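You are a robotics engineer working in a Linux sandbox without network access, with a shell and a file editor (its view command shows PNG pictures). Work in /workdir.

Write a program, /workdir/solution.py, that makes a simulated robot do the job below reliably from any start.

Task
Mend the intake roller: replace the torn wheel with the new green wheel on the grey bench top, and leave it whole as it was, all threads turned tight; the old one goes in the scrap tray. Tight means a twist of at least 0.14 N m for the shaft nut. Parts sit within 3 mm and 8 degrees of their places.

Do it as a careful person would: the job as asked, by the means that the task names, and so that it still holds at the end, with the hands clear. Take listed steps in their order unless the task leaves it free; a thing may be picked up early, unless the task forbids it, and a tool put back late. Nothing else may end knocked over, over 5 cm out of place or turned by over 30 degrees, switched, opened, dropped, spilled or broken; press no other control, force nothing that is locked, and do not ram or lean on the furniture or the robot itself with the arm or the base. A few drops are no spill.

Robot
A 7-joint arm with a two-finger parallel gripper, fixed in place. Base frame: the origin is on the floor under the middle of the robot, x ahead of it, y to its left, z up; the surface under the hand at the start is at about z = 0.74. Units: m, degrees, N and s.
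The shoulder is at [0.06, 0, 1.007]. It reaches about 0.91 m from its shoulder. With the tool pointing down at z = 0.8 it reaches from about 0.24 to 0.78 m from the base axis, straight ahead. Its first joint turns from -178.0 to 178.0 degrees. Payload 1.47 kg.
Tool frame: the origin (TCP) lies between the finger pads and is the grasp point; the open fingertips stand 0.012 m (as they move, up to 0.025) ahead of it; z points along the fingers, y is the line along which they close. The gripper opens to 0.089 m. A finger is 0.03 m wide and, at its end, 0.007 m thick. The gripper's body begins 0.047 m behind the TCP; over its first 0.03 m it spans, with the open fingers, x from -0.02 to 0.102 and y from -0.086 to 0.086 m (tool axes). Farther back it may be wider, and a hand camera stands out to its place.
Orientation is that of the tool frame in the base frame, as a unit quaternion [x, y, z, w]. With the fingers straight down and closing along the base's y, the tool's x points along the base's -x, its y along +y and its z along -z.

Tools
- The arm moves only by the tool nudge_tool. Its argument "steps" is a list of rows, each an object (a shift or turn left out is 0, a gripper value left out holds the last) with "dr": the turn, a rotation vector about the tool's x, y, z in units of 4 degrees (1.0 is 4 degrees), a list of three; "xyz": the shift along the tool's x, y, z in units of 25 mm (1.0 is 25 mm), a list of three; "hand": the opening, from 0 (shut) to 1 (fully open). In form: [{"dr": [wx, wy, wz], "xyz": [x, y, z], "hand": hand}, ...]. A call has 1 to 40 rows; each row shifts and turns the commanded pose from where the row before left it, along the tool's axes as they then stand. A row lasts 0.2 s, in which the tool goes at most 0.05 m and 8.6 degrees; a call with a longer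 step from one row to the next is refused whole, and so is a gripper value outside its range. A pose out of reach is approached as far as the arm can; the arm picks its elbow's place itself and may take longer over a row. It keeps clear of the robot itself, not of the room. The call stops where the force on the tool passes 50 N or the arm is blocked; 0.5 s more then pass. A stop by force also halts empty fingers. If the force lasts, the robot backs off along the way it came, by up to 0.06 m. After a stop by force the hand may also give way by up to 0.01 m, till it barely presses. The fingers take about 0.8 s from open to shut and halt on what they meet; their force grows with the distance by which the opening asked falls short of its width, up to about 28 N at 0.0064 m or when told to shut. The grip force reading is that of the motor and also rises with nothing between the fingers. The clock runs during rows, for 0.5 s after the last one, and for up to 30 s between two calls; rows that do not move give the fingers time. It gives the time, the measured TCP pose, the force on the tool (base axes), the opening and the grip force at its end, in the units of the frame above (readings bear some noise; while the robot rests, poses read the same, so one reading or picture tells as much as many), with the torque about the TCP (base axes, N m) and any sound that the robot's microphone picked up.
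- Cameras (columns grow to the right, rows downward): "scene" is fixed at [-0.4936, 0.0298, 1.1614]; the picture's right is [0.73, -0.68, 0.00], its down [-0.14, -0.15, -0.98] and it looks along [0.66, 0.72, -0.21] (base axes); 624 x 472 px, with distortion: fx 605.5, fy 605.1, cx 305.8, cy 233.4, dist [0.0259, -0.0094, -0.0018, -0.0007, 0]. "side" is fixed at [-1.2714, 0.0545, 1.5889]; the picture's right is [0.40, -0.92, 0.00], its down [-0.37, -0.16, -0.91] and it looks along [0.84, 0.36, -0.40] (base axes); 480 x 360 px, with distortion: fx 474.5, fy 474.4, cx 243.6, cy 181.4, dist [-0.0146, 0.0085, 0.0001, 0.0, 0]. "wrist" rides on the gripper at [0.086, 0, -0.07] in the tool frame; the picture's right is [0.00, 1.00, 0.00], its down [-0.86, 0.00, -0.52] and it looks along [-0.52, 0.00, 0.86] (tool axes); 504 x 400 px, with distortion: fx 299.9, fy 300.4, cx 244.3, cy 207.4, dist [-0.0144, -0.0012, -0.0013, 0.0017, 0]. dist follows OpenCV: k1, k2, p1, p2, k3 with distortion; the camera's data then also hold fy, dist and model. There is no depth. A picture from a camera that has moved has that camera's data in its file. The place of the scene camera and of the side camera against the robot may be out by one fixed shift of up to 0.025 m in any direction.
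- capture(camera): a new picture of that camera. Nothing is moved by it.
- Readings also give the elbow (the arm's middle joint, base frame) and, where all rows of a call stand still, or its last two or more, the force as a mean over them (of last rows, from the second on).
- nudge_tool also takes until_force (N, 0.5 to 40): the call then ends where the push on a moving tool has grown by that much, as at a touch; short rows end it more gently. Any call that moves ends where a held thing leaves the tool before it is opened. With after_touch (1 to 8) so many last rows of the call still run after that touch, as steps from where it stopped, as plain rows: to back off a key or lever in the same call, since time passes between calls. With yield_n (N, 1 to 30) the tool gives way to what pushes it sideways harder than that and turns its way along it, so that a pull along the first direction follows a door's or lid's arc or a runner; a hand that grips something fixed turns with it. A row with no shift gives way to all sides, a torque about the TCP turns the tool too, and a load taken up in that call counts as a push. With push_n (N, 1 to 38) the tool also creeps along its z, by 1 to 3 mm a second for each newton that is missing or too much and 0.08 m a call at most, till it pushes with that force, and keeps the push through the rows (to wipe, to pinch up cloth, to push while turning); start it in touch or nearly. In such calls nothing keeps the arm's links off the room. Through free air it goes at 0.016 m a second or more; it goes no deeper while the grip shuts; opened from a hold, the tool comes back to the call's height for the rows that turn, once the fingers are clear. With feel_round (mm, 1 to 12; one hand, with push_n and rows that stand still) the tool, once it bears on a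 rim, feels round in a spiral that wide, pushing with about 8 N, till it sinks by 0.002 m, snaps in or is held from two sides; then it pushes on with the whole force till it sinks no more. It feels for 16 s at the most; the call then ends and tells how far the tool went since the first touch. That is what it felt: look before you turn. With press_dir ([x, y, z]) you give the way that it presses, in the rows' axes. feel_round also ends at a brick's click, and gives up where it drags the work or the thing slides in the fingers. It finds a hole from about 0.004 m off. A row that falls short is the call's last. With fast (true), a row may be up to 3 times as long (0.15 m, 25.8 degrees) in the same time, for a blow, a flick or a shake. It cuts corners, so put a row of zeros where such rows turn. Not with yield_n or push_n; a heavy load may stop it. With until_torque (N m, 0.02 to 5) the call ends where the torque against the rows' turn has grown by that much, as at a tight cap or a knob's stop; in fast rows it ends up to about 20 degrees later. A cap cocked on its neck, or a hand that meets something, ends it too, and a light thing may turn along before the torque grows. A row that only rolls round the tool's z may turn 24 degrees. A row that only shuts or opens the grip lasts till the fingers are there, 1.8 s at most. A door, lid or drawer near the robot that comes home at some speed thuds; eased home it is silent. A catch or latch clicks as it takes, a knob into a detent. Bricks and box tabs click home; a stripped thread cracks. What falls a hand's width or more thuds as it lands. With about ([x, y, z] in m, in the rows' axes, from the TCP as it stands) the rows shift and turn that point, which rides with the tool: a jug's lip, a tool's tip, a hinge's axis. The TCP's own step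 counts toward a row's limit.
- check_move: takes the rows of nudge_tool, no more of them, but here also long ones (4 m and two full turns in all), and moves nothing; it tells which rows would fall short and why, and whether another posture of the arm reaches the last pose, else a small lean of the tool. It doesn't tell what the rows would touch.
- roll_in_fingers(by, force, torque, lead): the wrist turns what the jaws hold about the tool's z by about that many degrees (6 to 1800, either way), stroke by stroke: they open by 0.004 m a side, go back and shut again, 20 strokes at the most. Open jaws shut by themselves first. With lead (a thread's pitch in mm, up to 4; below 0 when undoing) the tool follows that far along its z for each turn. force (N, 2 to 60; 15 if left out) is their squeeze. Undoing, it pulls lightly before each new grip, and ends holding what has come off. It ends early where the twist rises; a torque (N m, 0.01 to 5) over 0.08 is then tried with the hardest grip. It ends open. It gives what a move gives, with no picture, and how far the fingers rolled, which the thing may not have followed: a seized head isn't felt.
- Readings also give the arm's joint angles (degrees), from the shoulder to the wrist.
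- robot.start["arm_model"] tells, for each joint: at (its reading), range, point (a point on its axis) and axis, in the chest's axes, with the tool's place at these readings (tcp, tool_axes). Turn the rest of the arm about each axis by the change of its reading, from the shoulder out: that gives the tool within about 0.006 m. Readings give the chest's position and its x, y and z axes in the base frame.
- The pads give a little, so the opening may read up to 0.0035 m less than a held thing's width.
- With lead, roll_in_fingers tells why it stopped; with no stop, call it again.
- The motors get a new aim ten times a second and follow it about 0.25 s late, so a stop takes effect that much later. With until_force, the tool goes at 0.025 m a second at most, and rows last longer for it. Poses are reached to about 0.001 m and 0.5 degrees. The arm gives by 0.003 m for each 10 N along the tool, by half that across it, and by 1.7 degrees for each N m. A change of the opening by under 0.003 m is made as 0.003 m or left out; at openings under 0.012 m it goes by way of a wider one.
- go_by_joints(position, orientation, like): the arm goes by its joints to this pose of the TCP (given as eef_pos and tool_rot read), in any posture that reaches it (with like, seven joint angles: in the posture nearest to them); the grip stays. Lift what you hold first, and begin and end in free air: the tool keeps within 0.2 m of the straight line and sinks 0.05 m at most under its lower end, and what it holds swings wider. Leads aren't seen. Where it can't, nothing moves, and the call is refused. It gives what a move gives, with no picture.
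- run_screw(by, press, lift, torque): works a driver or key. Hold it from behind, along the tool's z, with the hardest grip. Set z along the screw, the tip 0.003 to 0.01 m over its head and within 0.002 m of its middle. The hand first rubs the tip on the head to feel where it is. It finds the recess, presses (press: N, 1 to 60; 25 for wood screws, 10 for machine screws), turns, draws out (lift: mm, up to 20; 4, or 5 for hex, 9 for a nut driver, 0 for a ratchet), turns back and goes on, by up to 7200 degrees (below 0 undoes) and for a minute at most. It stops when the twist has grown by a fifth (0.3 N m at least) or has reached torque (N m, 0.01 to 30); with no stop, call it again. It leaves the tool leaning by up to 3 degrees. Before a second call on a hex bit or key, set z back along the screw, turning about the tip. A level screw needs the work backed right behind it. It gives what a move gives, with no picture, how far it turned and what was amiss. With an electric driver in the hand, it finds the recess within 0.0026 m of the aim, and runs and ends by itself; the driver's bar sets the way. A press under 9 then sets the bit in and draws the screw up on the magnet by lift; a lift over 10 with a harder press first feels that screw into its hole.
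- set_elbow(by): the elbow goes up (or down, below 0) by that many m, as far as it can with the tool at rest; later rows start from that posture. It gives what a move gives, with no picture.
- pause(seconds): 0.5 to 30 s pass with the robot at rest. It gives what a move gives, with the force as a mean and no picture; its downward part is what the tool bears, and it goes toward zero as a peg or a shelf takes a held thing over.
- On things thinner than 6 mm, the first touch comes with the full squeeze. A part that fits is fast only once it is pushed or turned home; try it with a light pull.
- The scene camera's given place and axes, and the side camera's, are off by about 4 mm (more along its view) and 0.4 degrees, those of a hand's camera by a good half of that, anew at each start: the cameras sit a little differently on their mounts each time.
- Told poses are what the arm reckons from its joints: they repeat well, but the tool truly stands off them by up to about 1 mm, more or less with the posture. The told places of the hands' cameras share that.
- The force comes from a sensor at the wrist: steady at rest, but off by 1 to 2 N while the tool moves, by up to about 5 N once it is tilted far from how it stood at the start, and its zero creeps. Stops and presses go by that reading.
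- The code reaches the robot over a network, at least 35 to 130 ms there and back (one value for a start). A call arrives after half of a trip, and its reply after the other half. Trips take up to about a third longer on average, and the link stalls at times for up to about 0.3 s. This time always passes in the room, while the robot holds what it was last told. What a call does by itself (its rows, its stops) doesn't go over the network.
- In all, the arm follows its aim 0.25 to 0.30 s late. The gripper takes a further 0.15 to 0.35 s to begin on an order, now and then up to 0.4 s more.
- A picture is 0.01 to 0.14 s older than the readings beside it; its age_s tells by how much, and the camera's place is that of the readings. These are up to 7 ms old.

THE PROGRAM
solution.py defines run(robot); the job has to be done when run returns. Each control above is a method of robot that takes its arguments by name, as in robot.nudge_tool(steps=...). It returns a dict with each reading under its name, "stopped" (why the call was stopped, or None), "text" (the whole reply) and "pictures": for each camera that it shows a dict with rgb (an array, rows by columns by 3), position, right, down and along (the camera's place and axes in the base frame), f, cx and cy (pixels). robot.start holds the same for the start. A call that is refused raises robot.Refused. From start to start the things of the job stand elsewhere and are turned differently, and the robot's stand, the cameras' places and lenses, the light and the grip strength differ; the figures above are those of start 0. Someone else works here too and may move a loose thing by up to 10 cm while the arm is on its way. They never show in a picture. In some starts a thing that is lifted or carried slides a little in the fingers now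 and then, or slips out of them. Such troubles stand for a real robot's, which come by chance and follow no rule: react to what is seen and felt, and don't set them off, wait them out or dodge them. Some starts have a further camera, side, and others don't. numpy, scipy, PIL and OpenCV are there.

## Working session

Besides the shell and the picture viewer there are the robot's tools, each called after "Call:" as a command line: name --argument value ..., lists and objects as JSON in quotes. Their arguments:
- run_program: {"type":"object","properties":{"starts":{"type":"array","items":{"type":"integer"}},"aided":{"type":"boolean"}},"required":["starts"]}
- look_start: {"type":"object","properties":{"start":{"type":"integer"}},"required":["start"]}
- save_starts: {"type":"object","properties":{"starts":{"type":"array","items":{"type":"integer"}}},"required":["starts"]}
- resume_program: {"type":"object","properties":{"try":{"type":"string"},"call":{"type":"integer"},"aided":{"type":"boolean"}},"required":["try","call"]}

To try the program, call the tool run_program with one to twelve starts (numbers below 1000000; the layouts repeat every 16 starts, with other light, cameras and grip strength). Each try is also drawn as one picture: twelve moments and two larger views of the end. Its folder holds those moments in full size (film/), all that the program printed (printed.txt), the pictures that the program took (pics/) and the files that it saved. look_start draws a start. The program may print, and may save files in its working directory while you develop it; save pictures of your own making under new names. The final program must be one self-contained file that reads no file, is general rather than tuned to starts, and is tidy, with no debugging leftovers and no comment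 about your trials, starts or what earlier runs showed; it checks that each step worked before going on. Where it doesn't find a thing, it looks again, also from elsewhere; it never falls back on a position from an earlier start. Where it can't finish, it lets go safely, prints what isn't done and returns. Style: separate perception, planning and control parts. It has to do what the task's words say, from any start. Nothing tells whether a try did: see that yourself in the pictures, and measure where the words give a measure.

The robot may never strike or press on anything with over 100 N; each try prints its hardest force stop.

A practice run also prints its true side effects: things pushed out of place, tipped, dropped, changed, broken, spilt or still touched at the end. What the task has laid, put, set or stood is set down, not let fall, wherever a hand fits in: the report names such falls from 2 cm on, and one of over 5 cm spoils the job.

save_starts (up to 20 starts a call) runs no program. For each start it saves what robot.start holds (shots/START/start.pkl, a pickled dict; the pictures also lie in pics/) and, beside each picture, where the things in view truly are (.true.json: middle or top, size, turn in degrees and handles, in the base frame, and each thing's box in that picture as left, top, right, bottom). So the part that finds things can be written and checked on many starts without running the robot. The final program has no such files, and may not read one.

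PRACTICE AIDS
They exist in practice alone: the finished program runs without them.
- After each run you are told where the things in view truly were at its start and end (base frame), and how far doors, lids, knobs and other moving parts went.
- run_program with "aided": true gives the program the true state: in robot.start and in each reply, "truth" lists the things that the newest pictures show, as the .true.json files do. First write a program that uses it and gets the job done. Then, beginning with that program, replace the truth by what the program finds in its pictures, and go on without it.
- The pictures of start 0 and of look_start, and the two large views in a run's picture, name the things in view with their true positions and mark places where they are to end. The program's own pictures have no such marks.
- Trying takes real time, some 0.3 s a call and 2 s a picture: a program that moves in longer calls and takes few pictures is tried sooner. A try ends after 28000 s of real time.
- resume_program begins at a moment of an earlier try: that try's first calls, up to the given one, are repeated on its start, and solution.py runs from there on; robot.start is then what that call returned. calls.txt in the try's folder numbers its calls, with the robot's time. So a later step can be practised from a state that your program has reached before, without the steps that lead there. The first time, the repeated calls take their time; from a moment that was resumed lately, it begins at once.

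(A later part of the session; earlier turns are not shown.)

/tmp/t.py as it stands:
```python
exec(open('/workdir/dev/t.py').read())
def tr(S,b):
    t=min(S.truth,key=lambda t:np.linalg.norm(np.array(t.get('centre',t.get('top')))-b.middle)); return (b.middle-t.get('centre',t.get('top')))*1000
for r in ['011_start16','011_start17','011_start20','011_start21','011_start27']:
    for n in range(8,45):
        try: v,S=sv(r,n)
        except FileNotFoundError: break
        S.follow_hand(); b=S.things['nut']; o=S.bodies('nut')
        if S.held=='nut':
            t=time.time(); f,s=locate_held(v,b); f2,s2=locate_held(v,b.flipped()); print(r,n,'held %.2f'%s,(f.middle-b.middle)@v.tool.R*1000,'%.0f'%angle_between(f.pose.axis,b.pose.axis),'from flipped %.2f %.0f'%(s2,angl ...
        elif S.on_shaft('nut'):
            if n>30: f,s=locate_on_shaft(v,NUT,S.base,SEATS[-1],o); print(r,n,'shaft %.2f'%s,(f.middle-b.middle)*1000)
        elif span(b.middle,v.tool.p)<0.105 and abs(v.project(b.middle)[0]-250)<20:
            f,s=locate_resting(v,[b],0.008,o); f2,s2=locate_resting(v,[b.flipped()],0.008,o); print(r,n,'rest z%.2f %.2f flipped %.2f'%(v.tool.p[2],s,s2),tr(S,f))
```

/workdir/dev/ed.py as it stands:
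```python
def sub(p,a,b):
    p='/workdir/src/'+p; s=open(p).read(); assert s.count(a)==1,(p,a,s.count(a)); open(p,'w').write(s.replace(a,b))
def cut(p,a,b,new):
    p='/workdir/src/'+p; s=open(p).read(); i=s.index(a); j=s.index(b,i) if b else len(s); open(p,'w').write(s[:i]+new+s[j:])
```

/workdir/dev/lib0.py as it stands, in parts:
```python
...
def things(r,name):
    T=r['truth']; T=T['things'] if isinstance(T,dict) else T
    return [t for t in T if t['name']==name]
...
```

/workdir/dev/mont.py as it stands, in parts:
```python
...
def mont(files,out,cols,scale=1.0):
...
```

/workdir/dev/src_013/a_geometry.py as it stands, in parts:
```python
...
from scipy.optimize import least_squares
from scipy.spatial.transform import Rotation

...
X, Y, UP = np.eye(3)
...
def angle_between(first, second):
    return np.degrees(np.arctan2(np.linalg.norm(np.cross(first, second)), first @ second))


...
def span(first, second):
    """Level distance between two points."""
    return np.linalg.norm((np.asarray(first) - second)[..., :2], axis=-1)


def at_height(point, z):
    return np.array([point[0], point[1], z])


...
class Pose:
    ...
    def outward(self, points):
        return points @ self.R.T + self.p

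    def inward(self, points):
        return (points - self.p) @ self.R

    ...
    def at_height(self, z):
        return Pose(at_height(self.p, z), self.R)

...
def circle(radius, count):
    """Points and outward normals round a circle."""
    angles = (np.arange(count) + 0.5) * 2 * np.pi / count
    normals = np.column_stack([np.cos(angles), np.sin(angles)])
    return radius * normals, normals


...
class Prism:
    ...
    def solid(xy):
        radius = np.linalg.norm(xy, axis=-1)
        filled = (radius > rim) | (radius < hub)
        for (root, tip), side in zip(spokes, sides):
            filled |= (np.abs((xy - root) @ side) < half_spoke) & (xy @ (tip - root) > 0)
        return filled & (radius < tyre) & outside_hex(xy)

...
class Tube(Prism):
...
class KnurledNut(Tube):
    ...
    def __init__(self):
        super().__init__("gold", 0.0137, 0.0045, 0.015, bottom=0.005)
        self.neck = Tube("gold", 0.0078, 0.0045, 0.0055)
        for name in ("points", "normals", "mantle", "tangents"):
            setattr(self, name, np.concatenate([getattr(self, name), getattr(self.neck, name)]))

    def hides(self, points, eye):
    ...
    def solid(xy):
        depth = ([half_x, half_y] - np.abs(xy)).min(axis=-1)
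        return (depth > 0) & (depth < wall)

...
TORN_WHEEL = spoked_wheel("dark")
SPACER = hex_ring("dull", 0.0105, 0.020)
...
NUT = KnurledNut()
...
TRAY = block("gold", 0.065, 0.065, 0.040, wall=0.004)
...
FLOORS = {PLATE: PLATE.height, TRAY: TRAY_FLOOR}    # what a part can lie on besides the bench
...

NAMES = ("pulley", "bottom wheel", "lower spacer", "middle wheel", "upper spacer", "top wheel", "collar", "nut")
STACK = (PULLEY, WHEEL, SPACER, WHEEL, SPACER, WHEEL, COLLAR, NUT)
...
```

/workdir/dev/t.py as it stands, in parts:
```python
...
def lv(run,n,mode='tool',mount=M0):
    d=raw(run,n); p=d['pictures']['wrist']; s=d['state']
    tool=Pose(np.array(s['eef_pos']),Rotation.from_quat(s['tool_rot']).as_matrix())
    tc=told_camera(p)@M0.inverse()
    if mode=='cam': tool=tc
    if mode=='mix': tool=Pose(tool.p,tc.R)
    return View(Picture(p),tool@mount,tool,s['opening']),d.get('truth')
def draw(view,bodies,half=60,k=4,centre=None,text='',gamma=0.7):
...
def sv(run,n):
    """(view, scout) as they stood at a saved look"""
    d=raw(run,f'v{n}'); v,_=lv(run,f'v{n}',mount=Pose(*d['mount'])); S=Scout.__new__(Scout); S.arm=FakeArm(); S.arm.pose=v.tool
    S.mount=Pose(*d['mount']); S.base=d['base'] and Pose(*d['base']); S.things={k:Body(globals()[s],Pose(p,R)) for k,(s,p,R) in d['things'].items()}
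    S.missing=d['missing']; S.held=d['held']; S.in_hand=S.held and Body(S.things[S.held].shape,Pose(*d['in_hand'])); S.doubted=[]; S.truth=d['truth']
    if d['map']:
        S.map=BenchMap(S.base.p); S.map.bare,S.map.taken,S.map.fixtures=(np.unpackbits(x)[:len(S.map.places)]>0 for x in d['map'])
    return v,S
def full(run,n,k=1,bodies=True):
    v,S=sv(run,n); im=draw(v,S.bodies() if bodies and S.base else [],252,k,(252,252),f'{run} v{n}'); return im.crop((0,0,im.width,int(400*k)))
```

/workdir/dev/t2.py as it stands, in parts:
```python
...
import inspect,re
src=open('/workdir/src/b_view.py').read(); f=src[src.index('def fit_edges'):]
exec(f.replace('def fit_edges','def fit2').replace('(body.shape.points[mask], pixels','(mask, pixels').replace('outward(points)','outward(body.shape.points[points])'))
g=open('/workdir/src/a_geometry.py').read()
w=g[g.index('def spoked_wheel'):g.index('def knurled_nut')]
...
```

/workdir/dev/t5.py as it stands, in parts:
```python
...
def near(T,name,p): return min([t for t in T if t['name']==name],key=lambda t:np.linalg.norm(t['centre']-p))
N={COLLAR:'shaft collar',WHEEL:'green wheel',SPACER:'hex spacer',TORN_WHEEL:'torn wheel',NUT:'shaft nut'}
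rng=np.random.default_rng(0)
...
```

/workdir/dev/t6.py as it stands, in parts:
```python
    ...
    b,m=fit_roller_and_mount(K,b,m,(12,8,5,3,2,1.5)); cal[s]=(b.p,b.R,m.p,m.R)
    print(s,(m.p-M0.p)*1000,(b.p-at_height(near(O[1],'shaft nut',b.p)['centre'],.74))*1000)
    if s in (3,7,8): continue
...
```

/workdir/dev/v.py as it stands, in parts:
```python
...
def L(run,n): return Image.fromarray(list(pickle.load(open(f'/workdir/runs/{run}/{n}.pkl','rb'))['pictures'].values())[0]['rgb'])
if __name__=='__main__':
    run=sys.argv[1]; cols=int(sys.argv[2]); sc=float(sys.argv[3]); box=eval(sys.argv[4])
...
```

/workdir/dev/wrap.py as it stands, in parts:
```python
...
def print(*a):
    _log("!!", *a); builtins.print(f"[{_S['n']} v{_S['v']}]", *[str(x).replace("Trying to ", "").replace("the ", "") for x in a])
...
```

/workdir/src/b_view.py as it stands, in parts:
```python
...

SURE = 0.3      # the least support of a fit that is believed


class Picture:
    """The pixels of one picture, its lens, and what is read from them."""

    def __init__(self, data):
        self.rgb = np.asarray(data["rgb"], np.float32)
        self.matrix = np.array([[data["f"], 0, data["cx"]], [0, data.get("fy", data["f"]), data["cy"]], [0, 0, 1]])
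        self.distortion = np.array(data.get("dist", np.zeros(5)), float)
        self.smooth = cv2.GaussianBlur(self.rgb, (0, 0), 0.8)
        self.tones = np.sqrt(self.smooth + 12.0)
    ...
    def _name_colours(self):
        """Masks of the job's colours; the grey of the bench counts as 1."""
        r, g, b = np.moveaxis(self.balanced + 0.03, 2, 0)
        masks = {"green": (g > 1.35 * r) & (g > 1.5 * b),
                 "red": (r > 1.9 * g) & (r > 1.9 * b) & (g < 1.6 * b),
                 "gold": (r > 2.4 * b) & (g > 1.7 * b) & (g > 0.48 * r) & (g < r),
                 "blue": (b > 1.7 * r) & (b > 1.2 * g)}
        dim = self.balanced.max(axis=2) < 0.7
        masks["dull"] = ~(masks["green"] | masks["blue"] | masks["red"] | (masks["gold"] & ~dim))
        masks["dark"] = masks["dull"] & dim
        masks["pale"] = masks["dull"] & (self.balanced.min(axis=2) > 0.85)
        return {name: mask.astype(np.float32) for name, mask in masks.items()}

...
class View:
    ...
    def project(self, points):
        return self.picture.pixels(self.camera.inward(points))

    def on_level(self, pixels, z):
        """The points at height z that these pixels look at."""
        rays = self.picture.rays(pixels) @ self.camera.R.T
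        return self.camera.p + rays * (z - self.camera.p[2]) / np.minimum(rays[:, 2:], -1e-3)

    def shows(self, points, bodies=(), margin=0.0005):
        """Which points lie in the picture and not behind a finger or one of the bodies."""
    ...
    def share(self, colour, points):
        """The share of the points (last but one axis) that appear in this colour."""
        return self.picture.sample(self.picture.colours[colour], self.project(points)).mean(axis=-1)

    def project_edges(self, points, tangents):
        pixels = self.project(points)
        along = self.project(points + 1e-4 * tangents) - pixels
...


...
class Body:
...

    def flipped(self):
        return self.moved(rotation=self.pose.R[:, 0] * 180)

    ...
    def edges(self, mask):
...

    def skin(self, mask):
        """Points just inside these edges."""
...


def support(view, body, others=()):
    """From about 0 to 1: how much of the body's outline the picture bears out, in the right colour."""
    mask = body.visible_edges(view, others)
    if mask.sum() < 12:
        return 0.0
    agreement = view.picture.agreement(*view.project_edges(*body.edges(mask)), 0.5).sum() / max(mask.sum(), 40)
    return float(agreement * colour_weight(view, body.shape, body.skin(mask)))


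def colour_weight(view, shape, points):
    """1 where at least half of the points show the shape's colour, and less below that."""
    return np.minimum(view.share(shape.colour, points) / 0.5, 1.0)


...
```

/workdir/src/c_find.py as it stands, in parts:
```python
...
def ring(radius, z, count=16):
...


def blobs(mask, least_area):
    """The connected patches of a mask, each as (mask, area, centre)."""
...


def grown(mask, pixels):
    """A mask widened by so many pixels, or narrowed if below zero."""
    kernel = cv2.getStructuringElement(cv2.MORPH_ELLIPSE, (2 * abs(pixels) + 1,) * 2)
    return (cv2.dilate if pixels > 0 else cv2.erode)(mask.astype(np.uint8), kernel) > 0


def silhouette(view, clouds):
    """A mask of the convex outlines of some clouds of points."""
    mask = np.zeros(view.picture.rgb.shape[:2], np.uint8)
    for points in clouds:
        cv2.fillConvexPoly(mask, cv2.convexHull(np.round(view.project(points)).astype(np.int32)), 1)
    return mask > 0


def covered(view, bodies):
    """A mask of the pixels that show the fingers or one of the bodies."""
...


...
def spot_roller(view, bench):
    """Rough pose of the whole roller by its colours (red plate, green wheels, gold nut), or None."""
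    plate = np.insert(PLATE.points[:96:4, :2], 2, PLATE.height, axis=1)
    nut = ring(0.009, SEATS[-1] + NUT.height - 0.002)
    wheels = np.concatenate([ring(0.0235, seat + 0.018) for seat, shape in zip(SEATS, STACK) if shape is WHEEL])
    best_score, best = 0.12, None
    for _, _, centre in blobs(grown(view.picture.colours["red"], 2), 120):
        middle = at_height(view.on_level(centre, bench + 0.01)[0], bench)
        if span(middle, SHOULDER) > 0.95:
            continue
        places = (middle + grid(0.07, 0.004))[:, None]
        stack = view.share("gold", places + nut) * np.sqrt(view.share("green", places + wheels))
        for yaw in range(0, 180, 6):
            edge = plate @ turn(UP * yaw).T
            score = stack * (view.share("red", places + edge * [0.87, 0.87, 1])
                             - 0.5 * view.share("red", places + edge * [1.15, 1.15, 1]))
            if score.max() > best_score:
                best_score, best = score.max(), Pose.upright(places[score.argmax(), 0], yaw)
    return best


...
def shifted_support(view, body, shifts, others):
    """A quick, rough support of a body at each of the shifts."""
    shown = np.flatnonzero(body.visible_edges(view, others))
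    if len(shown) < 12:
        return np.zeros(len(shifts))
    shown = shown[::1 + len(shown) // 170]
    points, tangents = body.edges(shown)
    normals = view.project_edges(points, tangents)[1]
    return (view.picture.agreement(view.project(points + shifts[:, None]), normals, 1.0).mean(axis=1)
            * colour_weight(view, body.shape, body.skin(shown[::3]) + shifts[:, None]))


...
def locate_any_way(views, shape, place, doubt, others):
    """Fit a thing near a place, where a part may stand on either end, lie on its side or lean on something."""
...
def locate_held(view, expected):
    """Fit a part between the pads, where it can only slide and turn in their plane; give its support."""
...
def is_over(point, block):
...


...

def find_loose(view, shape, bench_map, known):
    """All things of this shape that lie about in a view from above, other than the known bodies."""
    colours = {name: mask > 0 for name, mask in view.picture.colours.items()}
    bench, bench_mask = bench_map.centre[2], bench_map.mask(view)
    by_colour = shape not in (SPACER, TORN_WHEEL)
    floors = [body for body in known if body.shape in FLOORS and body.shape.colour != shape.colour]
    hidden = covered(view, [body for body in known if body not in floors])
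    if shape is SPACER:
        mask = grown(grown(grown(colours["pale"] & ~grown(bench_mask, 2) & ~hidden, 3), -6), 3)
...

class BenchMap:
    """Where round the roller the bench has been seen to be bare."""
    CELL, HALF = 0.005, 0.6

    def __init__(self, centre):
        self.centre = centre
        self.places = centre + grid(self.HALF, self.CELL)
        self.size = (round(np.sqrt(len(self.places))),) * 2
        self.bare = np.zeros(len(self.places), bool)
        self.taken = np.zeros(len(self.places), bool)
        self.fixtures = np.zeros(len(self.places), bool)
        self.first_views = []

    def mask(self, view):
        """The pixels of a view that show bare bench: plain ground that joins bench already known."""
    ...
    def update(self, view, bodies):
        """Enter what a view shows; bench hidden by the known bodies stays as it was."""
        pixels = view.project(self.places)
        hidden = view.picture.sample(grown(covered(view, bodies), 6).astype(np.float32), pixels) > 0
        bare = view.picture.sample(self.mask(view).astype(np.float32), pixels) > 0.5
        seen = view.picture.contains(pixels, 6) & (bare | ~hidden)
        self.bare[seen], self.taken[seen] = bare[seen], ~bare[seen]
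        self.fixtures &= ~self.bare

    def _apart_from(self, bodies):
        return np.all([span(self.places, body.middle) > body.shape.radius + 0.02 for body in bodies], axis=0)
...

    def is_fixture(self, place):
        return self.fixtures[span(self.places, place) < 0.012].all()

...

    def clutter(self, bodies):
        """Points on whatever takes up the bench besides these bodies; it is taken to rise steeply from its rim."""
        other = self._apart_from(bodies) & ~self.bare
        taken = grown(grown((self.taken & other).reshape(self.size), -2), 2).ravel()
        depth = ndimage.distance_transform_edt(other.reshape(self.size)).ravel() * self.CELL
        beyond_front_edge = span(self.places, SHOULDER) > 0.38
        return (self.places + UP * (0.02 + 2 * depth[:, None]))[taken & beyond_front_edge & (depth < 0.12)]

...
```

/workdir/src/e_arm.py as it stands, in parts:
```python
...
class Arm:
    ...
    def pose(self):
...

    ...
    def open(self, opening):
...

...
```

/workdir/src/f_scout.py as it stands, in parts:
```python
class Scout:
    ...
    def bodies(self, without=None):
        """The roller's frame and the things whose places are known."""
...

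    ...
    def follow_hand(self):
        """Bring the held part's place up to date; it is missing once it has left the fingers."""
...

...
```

View /workdir/dev/z.png

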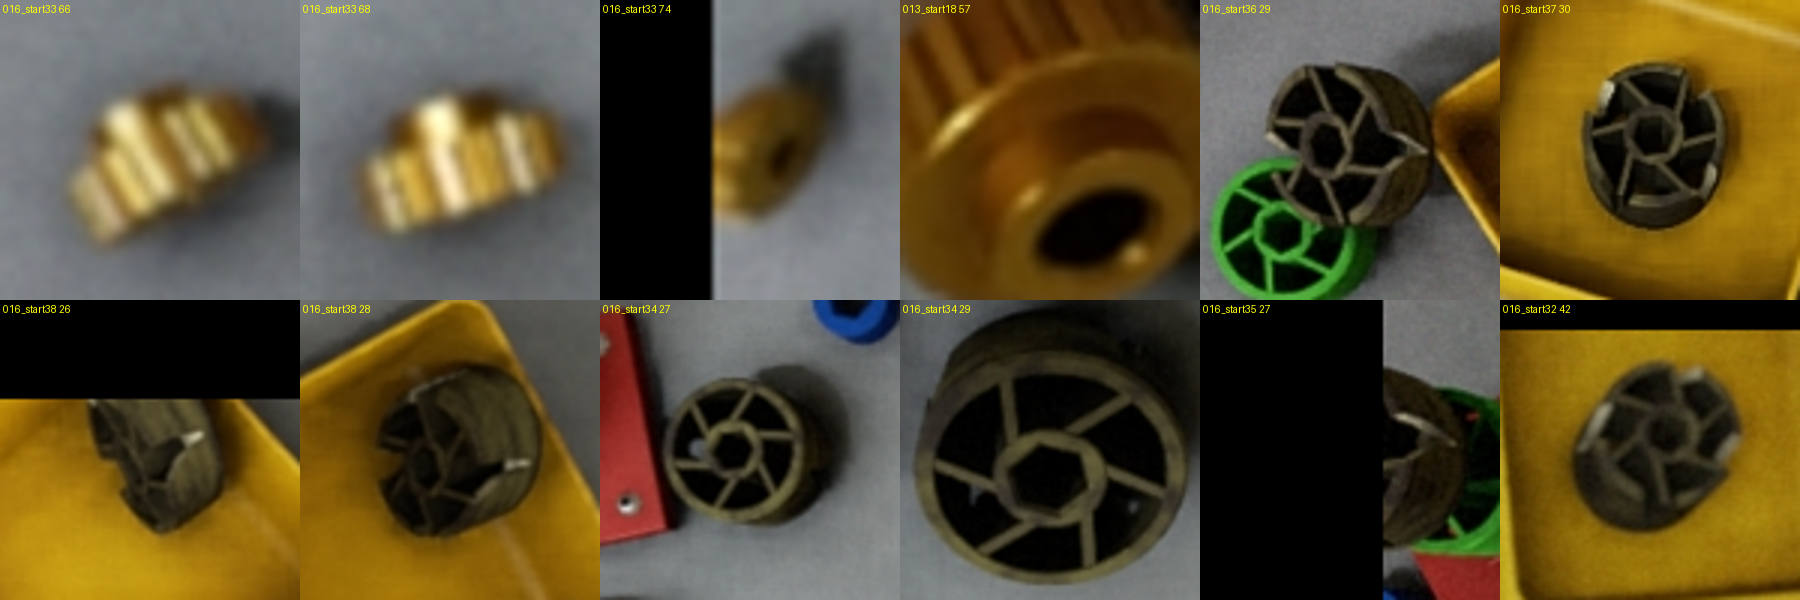

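```bash
cd /workdir && cat > dev/t10.py <<'E'
exec(open('/workdir/dev/t.py').read())
ims=[]
for n in (52,72):
    v,S=sv('016_start38',n); S.follow_hand(); b=S.things['nut']; f,s=locate_held(v,b); print(support(v,b),s)
    ims+=[draw(v,[b],63,3,None,'prior'),draw(v,[f],63,3,v.project(b.middle),'fit')]
for n in (136,138): ims.append(full('016_start36',n,0.75,False))
for c in ('scene','side'):
    ims.append(Image.open(glob.glob(f'/workdir/shots/4/pics/*{c}.png')[0]).convert('RGB').resize((378,286))) if glob.glob(f'/workdir/shots/4/pics/*{c}.png') else ims.append(full('016_start36',7,0.75,False))
mont(ims,'/workdir/dev/z.png',4)
E
python dev/t10.py
```

```text
0.42595473751974666 0.5171851419609483
0.40757687545039417 0.5598853236136815
```

View /workdir/dev/z.png

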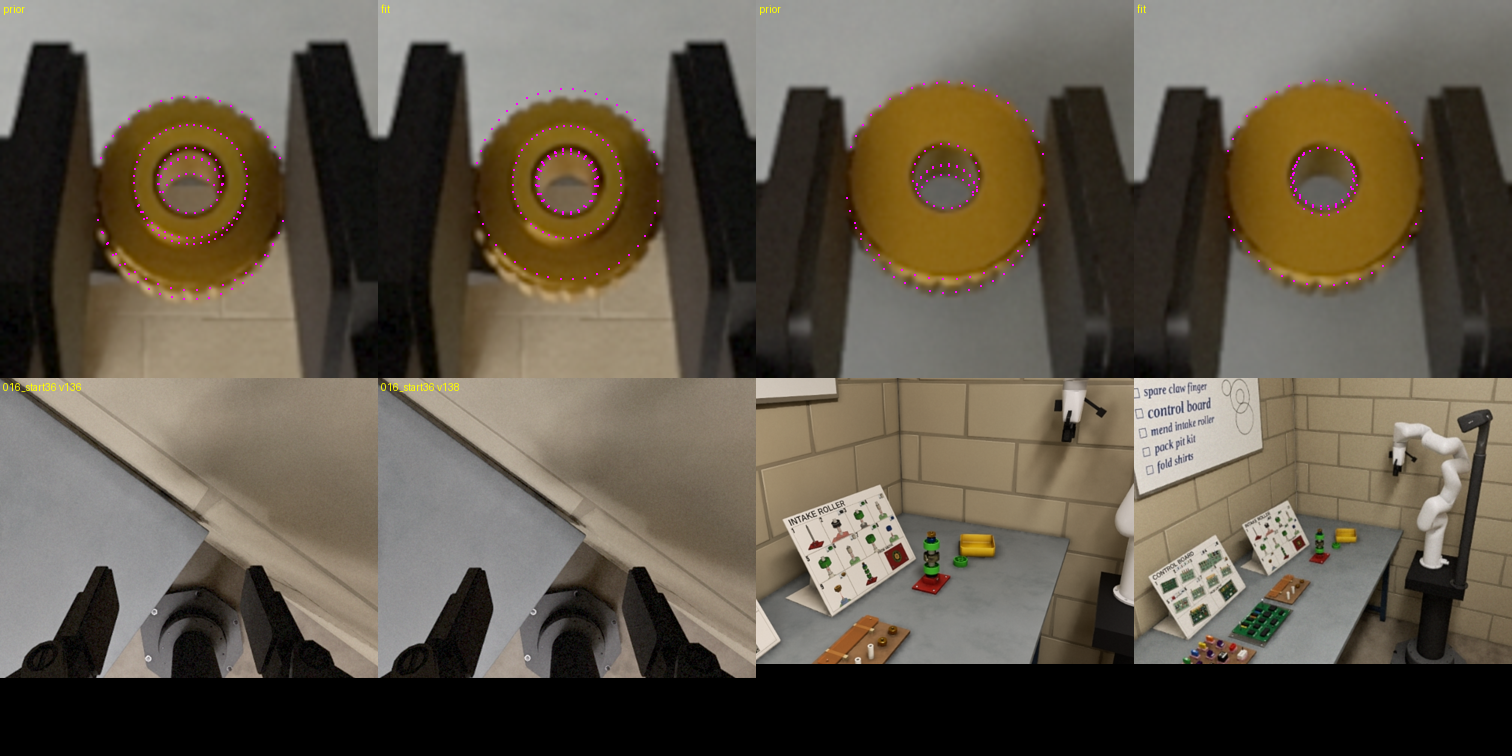

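```bash
cd /workdir/dev && cat > e7.py <<'E'
from ed import *
sub('a_geometry.py','''        super().__init__("gold", 0.0137, 0.0045, 0.015, bottom=0.005)
        self.neck = Tube("gold", 0.0078, 0.0045, 0.0055)
        for name in ("points", "normals", "mantle", "tangents"):
            setattr(self, name, np.concatenate([getattr(self, name), getattr(self.neck, name)]))
''','''        super().__init__("brass", 0.0137, 0.0045, 0.015, bottom=0.005)
        self.neck = Tube("brass", 0.0078, 0.0045, 0.0055)
        is_edge = np.linalg.norm(np.concatenate([self.points, self.neck.points]) - UP * 0.005, axis=1) > 0.005
        for name in ("points", "normals", "mantle", "tangents"):
            setattr(self, name, np.concatenate([getattr(self, name), getattr(self.neck, name)])[is_edge])
''')
sub('b_view.py','''        dim = self.balanced.max(axis=2) < 0.7
''','''        masks["brass"] = grown(masks["gold"], 4) & (r > 1.2 * b) & (g > 1.1 * b)
        dim = self.balanced.max(axis=2) < 0.7
''')
sub('b_view.py','''    agreement = view.picture.agreement(*view.project_edges(*body.edges(mask)), 0.5).sum() / max(mask.sum(), 40)
    return float(agreement * colour_weight(view, body.shape, body.skin(mask)))
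''','''    points, tangents = body.edges(mask)
    agreement = view.picture.agreement(*view.project_edges(points, tangents), 0.5) @ edge_shares(view, points)
    return float(agreement * min(mask.sum() / 40, 1) * colour_weight(view, body.shape, body.skin(mask)))


def edge_shares(view, points):
    """Weights of edge points, smaller for those that fall on one another in the picture."""
    local = view.camera.inward(points)
    flat = local[:, :2] / local[:, 2:] * local[:, 2].mean()
    shares = 1 / np.exp(-cdist(flat, flat, "sqeuclidean") / 0.0015 ** 2).sum(axis=1)
    return shares / shares.sum()
''')
sub('a_geometry.py','from scipy.spatial.transform','from scipy.spatial.distance import cdist\nfrom scipy.spatial.transform')
sub('c_find.py','''normals, 1.0).mean(axis=1)
''','''normals, 1.0) @ edge_shares(view, points)
''')
cut('c_find.py','def grown(','def silhouette','')
sub('b_view.py','''class Picture:''','''def grown(mask, pixels):
    """A mask widened by so many pixels, or narrowed if below zero."""
    kernel = cv2.getStructuringElement(cv2.MORPH_ELLIPSE, (2 * abs(pixels) + 1,) * 2)
    return (cv2.dilate if pixels > 0 else cv2.erode)(mask.astype(np.uint8), kernel) > 0


class Picture:''')
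sub('b_view.py','''    def flipped(self):''','''    def cuts_into(self, other):
        """Tell whether the two could not both be where they are."""
        core = self.middle + 0.7 * (self.pose.outward(self.shape.points) - self.middle)
        local = other.pose.inward(core)
        return np.mean(other.shape.solid(local[:, :2]) & (local[:, 2] > 0) & (local[:, 2] < other.shape.height)) > 0.03

    def flipped(self):''')
E
python e7.py; cd ..; cat > dev/t11.py <<'E'
# find_loose on saved survey views, each part taken as missing
exec(open('/workdir/dev/t.py').read())
from multiprocessing import Pool
TN={'middle wheel':'torn wheel','upper spacer':'hex spacer','nut':'shaft nut','collar':'shaft collar','top wheel':'green wheel'}
def job(a):
    run,n,name=a
    v,S=sv(run,n)
    if S.base is None or 'tray' not in S.things or S.held or v.tool.p[2]<0.95: return []
    S.missing.add(name); shape=S.things[name].shape; S.map.update(v,S.bodies())
    T=[t for t in S.truth if t['name']==TN[name] and span(t['centre'],S.base.p)>0.02]
    out=[]; hit=False
    for b,s in find_loose(v,shape,S.map,S.bodies()):
        ok=any(np.linalg.norm(b.middle-t['centre'])<0.012 for t in T); hit|=ok
        out.append((name,'T' if ok else 'F',run,n,round(s,2),(b.middle*1000).round(),round(angle_between(b.pose.axis,UP))))
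    if name!='top wheel' and T and not hit:
        p=np.array(T[0]['centre'])+ring(shape.radius,0)
        if v.shows(p,S.bodies(),0.004).all(): out.append((name,'M',run,n,0,(np.array(T[0]['centre'])*1000).round(),T[0].get('tilt')))
    return out
if __name__=='__main__':
    names=sys.argv[1].split(','); step=int(sys.argv[2]); jobs=[]
    for run in sorted(sum([glob.glob(f'/workdir/runs/{r}*') for r in sys.argv[3:]],[])):
        N=len(glob.glob(run+'/v*.pkl')); jobs+=[(os.path.basename(run),n,name) for n in range(10,min(N,110)+1,step) for name in names]
    R=sum(Pool(2).map(job,jobs,4),[])
    for name in names:
        T=[r[4] for r in R if r[:2]==(name,'T')]; print(name,'true',len(T),np.percentile(T,[0,10,50,100]) if T else '')
        for k in 'FM':
            L=sorted([r for r in R if r[:2]==(name,k)],key=lambda r:-r[4]); print(' ',k,len(L),*[f"\n    {r[2]}:{r[3]} {r[4]} {r[5]} t{r[6]}" for r in L[:8]])
E
export OMP_NUM_THREADS=1; time python dev/t11.py "middle wheel,upper spacer,nut" 5 016
```

```text
middle wheel true 25 [0.34 0.42 0.45 0.56]
  F 64 
    016_start34:20 0.71 [199. 216. 768.] t63 
    016_start34:45 0.71 [199. 217. 768.] t63 
    016_start35:20 0.68 [ -5. 251. 767.] t57 
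    016_start39:55 0.68 [300.  83. 768.] t60 
    016_start33:75 0.6 [ 312. -112.  768.] t58 
    016_start36:90 0.6 [827.  29. 766.] t48 
    016_start33:95 0.59 [ 174. -867.  767.] t47 
    016_start39:60 0.59 [302. -60. 768.] t57
  M 17 
    016_start36:30 0 [644. -17. 782.] t24 
    016_start36:35 0 [644. -17. 782.] t24 
    016_start36:40 0 [644. -17. 782.] t24 
    016_start36:45 0 [644. -17. 782.] t24 
    016_start36:50 0 [644. -17. 782.] t24 
    016_start36:55 0 [644. -17. 782.] t24 
    016_start36:60 0 [644. -17. 782.] t24 
    016_start36:65 0 [644. -17. 782.] t24
upper spacer true 2 [0.58 0.59 0.61 0.64]
  F 40 
    016_start35:100 0.85 [240. 813. 754.] t48 
    016_start35:65 0.84 [305. 799. 754.] t47 
    016_start39:45 0.82 [862. 101. 755.] t44 
    016_start32:70 0.78 [ -8. 806. 755.] t49 
    016_start35:40 0.75 [304. 798. 754.] t47 
    016_start35:60 0.72 [304. 798. 754.] t47 
    016_start32:85 0.71 [ -9. 805. 755.] t48 
    016_start32:110 0.69 [-11. 805. 755.] t49
  M 6 
    016_start32:50 0 [245. 500. 750.] t0 
    016_start32:70 0 [245. 500. 750.] t0 
    016_start32:85 0 [245. 500. 750.] t0 
    016_start32:95 0 [245. 500. 750.] t0 
    016_start32:110 0 [245. 500. 750.] t0 
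    016_start36:30 0 [498.  38. 750.] t180
nut true 47 [0.3  0.45 0.67 0.72]
  F 9 
    016_start39:55 0.51 [622. 434. 755.] t46 
    016_start37:45 0.49 [571. 281. 752.] t0 
    016_start35:20 0.46 [286. 530. 759.] t48 
    016_start38:15 0.41 [ 188. -648.  759.] t69 
    016_start39:70 0.41 [672. 159. 762.] t106 
    016_start39:70 0.4 [668. 206. 760.] t90 
    016_start33:75 0.38 [ 698. -208.  756.] t116 
    016_start33:100 0.36 [1076.  149.  756.] t128
  M 2 
    016_start33:75 0 [ 532. -252.  754.] t90 
    016_start35:20 0 [-83. 605. 754.] t144
real	8m46.606s
user	14m44.651s
sys	0m3.682s
```

```bash
cd /workdir && cat > dev/t10.py <<'E'
exec(open('/workdir/dev/t.py').read())
ims=[]
L=eval(sys.argv[1])
for r,n,name,p in L:
    v,S=sv(f'016_start{r}' if isinstance(r,int) else r,n); name={'t':'middle wheel','s':'upper spacer','n':'nut'}[name]; S.missing.add(name); S.map.update(v,S.bodies()); p=np.array([*p,S.bench*1000])/1000
    b,s=locate_any_way([v],S.things[name].shape,p,0.006,S.bodies())
    ims.append(draw(v,[b],50,2.5,v.project(p),f'{r} {n} {name} {s:.2f}',1.0))
mont(ims,'/workdir/dev/z.png',6)
E
python dev/t10.py "[(34,20,'t',(199,216)),(39,55,'t',(300,83)),(36,90,'t',(827,29)),(33,95,'t',(174,-867)),(37,36,'t',(621,162)),(35,41,'t',(441,538)),(35,100,'s',(240,813)),(35,65,'s',(305,799)),(39,45,'s',(862,101)),(32,50,'s',(245,500)),(36,30,'s',(498,38)),(32,70,'s',(245,500)),(39,55,'n',(622,434)),(37,45,'n',(571,281)),(35,20,'n',(286,530)),(39,70,'n',(672,159)),(33,75,'n',(532,-252)),(35,20,'n',(-83,605))]"
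```

```text
(no output)
```

View /workdir/dev/z.png

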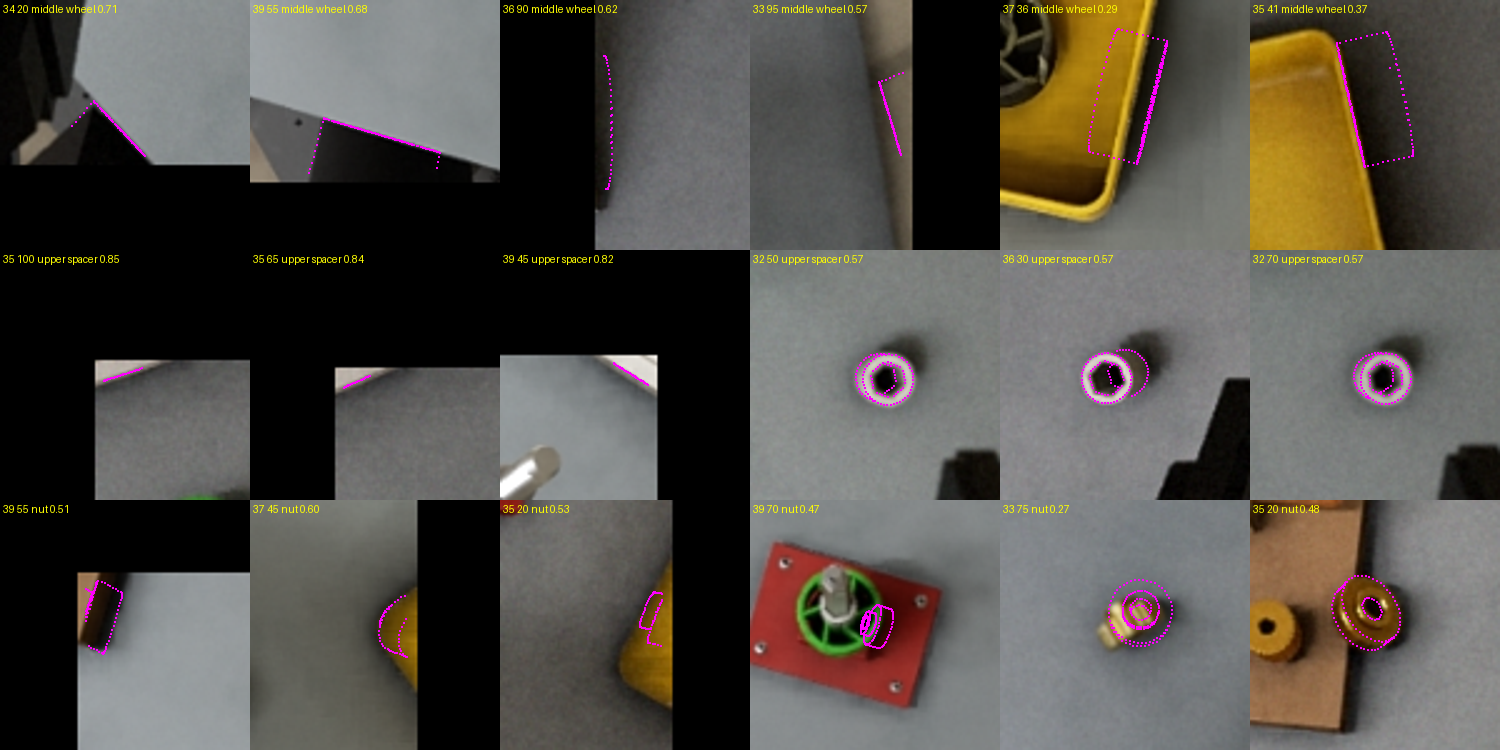

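```bash
cd /workdir/dev && cat > e7.py <<'E'
from ed import *
sub('b_view.py','''        masks["brass"] = grown(masks["gold"], 4) & (r > 1.2 * b) & (g > 1.1 * b)
''','''        masks["brass"] = (r > 1.25 * b) & (g > 1.15 * b) & (g > 0.48 * r) & (g < 1.03 * r)
''')
cut('b_view.py','''    points, tangents = body.edges(mask)
    agreement''','def colour_weight','''    points, tangents = body.edges(mask)
    pixels, normals = view.project_edges(points, tangents)
    agreement = (view.picture.agreement(pixels, normals, 0.5) @ edge_shares(view, points, normals)).min()
    return float(agreement * min(mask.sum() / 40, 1) * colour_weight(view, body.shape, body.skin(mask)))


def edge_shares(view, points, normals):
    """Weights of edge points, in one column for each direction in which an outline has to be borne out.

    Points that fall on one another in the picture share their weight.
    """
    local = view.camera.inward(points)
    flat = local[:, :2] / local[:, 2:] * local[:, 2].mean()
    shares = 1 / np.exp(-cdist(flat, flat, "sqeuclidean") / 0.0015 ** 2).sum(axis=1, keepdims=True)
    directed = shares * (normals @ circle(1, 12)[1][:6].T) ** 2
    return directed / np.maximum(directed.sum(axis=0), 0.25 * shares.sum())


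''')
sub('c_find.py','''    return (view.picture.agreement(view.project(points + shifts[:, None]), normals, 1.0) @ edge_shares(view, points)
''','''    agreement = view.picture.agreement(view.project(points + shifts[:, None]), normals, 1.0)
    return ((agreement @ edge_shares(view, points, normals)).min(axis=1)
''')
cut('c_find.py','def find_loose','class BenchMap','''def likely_patches(view, shape, bench_mask, hidden):
    """The patches of a view that have about the shape's colour."""
    colours = {name: (mask > 0) & ~hidden for name, mask in view.picture.colours.items()}
    if shape is SPACER:
        masks = [ndimage.binary_fill_holes(grown(grown(colours["pale"] & ~bench_mask, 3), -3))]
    elif shape is TORN_WHEEL:
        masks = [colours["dark"] & ~colours["gold"] & ~bench_mask]
    else:
        masks = [colours["gold"], colours["brass"]] if shape is NUT else [colours[shape.colour]]
    slim = {SPACER: 3, TORN_WHEEL: 5, NUT: 2}.get(shape, 0)
    return [patch for mask in masks for patch in blobs(grown(grown(grown(mask, 3), -3 - slim), slim), 30)]


def is_in_the_open(view, body, others):
    """Tell whether a fitted body has its place to itself, and is mostly in the picture."""
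    return (view.shows(body.pose.outward(body.shape.points)).mean() > 0.6
            and not any(body.cuts_into(other) for other in others))


def find_loose(view, shape, bench_map, known):
    """All things of this shape that lie about in a view from above, other than the known bodies."""
    bench = bench_map.centre[2]
    floors = [body for body in known if body.shape in FLOORS]
    hidden = covered(view, [body for body in known if body not in floors or (body.shape, shape) == (TRAY, NUT)])
    found = []
    for _, area, centre in likely_patches(view, shape, bench_map.mask(view), hidden):
        place = at_height(view.on_level(centre, bench + 0.7 * shape.height)[0], bench)
        floor = sum(FLOORS[body.shape] for body in floors if is_over(place, body))
        pixel = view.camera.inward(place)[2] / view.picture.matrix[0, 0]
        size = area * pixel ** 2 / (np.pi * shape.radius ** 2)
        if not 0.22 < size < (4.0 if shape is SPACER else 2.5) or not (floor or bench_map.may_bear(shape, place)):
            continue
        if all(span(place, body.middle) > shape.radius for body, _ in found):
            body, score = locate_any_way([view], shape, place + UP * floor, max(0.012, 0.5 * shape.radius), known)
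            if score > SURE and is_in_the_open(view, body, known):
                found.append((body, score))
    return found


''')
cut('c_find.py','    def is_fixture(','    def clutter(','''    def may_bear(self, shape, place):
        """Tell whether a thing seen at this place can be one of the job's: on the bench, and no part of a fixture."""
        distance = span(self.places, place)
        if not self.once_bare[distance < shape.radius + 0.015].any():
            return False
        fixed = self.fixtures[distance < 0.012]
        if shape in (SPACER, TORN_WHEEL):
            return 2 * fixed.sum() < len(fixed)
        patch = place + np.concatenate([ring(0.006, z) for z in (0.01, 0.02)])
        was_gold = any(view.share("gold", patch) > 0.5 for view in self.first_views)
        return not (fixed.any() if was_gold else fixed.all())

''')
sub('c_find.py','''        self.taken = np''','''        self.once_bare = np.zeros(len(self.places), bool)
        self.taken = np''')
sub('c_find.py','''        self.fixtures &= ~self.bare
''','''        self.fixtures &= ~self.bare
        self.once_bare |= self.bare
''')
E
python e7.py; cd ..; python - <<'E'
p='/workdir/dev/t.py'; s=open(p).read()
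s=s.replace('''for x in d['map'])
''','''for x in d['map'])
        S.map.once_bare=S.map.bare.copy()
        if n>9: S.map.first_views=[lv(run,f'v{k}',mount=S.mount)[0] for k in (6,7)]
''')
open(p,'w').write(s)
E
sed -i 's/^SURE = 0.3 /SURE = 0.22/' src/b_view.py; export OMP_NUM_THREADS=1; time python dev/t11.py "middle wheel,upper spacer,nut" 5 016
```

```text
Still running in the background as job /tmp/bash_jobs.1000/bb9069d27eba (pid 4598).
```

```bash
cat /tmp/bash_jobs.1000/bb9069d27eba/stdout | tail -80; cd /workdir; wc -l src/*; ls dev
```

```text
middle wheel true 25 [0.32 0.4  0.43 0.56]
  F 7 
    016_start33:110 0.37 [979. 112. 766.] t90 
    016_start33:85 0.31 [935.  71. 768.] t68 
    016_start33:100 0.3 [983. 113. 766.] t90 
    016_start33:110 0.26 [922.  59. 766.] t90 
    016_start33:100 0.24 [940.  67. 766.] t90 
    016_start36:30 0.23 [658. -12. 761.] t25 
    016_start33:70 0.22 [ 679. -208.  767.] t48
  M 17 
    016_start36:30 0 [644. -17. 782.] t24 
    016_start36:35 0 [644. -17. 782.] t24 
    016_start36:40 0 [644. -17. 782.] t24 
    016_start36:45 0 [644. -17. 782.] t24 
    016_start36:50 0 [644. -17. 782.] t24 
    016_start36:55 0 [644. -17. 782.] t24 
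    016_start36:60 0 [644. -17. 782.] t24 
    016_start36:65 0 [644. -17. 782.] t24
upper spacer true 20 [0.52 0.54 0.58 0.61]
  F 3 
    016_start33:105 0.35 [1097.   66.  755.] t47 
    016_start39:60 0.29 [633. 224. 757.] t90 
    016_start33:95 0.24 [ 685. -185.  751.] t90
  M 0
nut true 47 [0.26 0.38 0.65 0.71]
  F 14 
    016_start32:100 0.39 [227. 612. 756.] t72 
    016_start32:60 0.37 [228. 613. 756.] t65 
    016_start32:55 0.36 [229. 613. 756.] t66 
    016_start32:65 0.35 [228. 611. 756.] t62 
    016_start32:95 0.35 [231. 595. 756.] t65 
    016_start32:70 0.33 [233. 595. 756.] t66 
    016_start32:90 0.33 [227. 613. 756.] t68 
    016_start32:75 0.32 [228. 612. 756.] t66
  M 1 
    016_start33:95 0 [ 532. -252.  754.] t90
  304 src/a_geometry.py
  278 src/b_view.py
  318 src/c_find.py
  193 src/d_plan.py
  192 src/e_arm.py
  168 src/f_scout.py
  348 src/g_job.py
 1801 total
L.sh
V.sh
cal0.pkl
cal6.pkl
e1.py
e2.py
e3.py
e4.py
e5.py
e6.py
e7.py
ed.py
f.py
geo.py
inj.py
j.py
j2.py
lg.sh
lib0.py
m_scene.png
m_side.png
m_wrist.png
mk.sh
mont.py
src_013
state.py
t.py
t1.py
t10.py
t11.py
t2.py
t3.py
t4.py
t5.py
t6.py
t7.py
t8.py
t9.py
v.py
wrap.py
x.py
z.png
```

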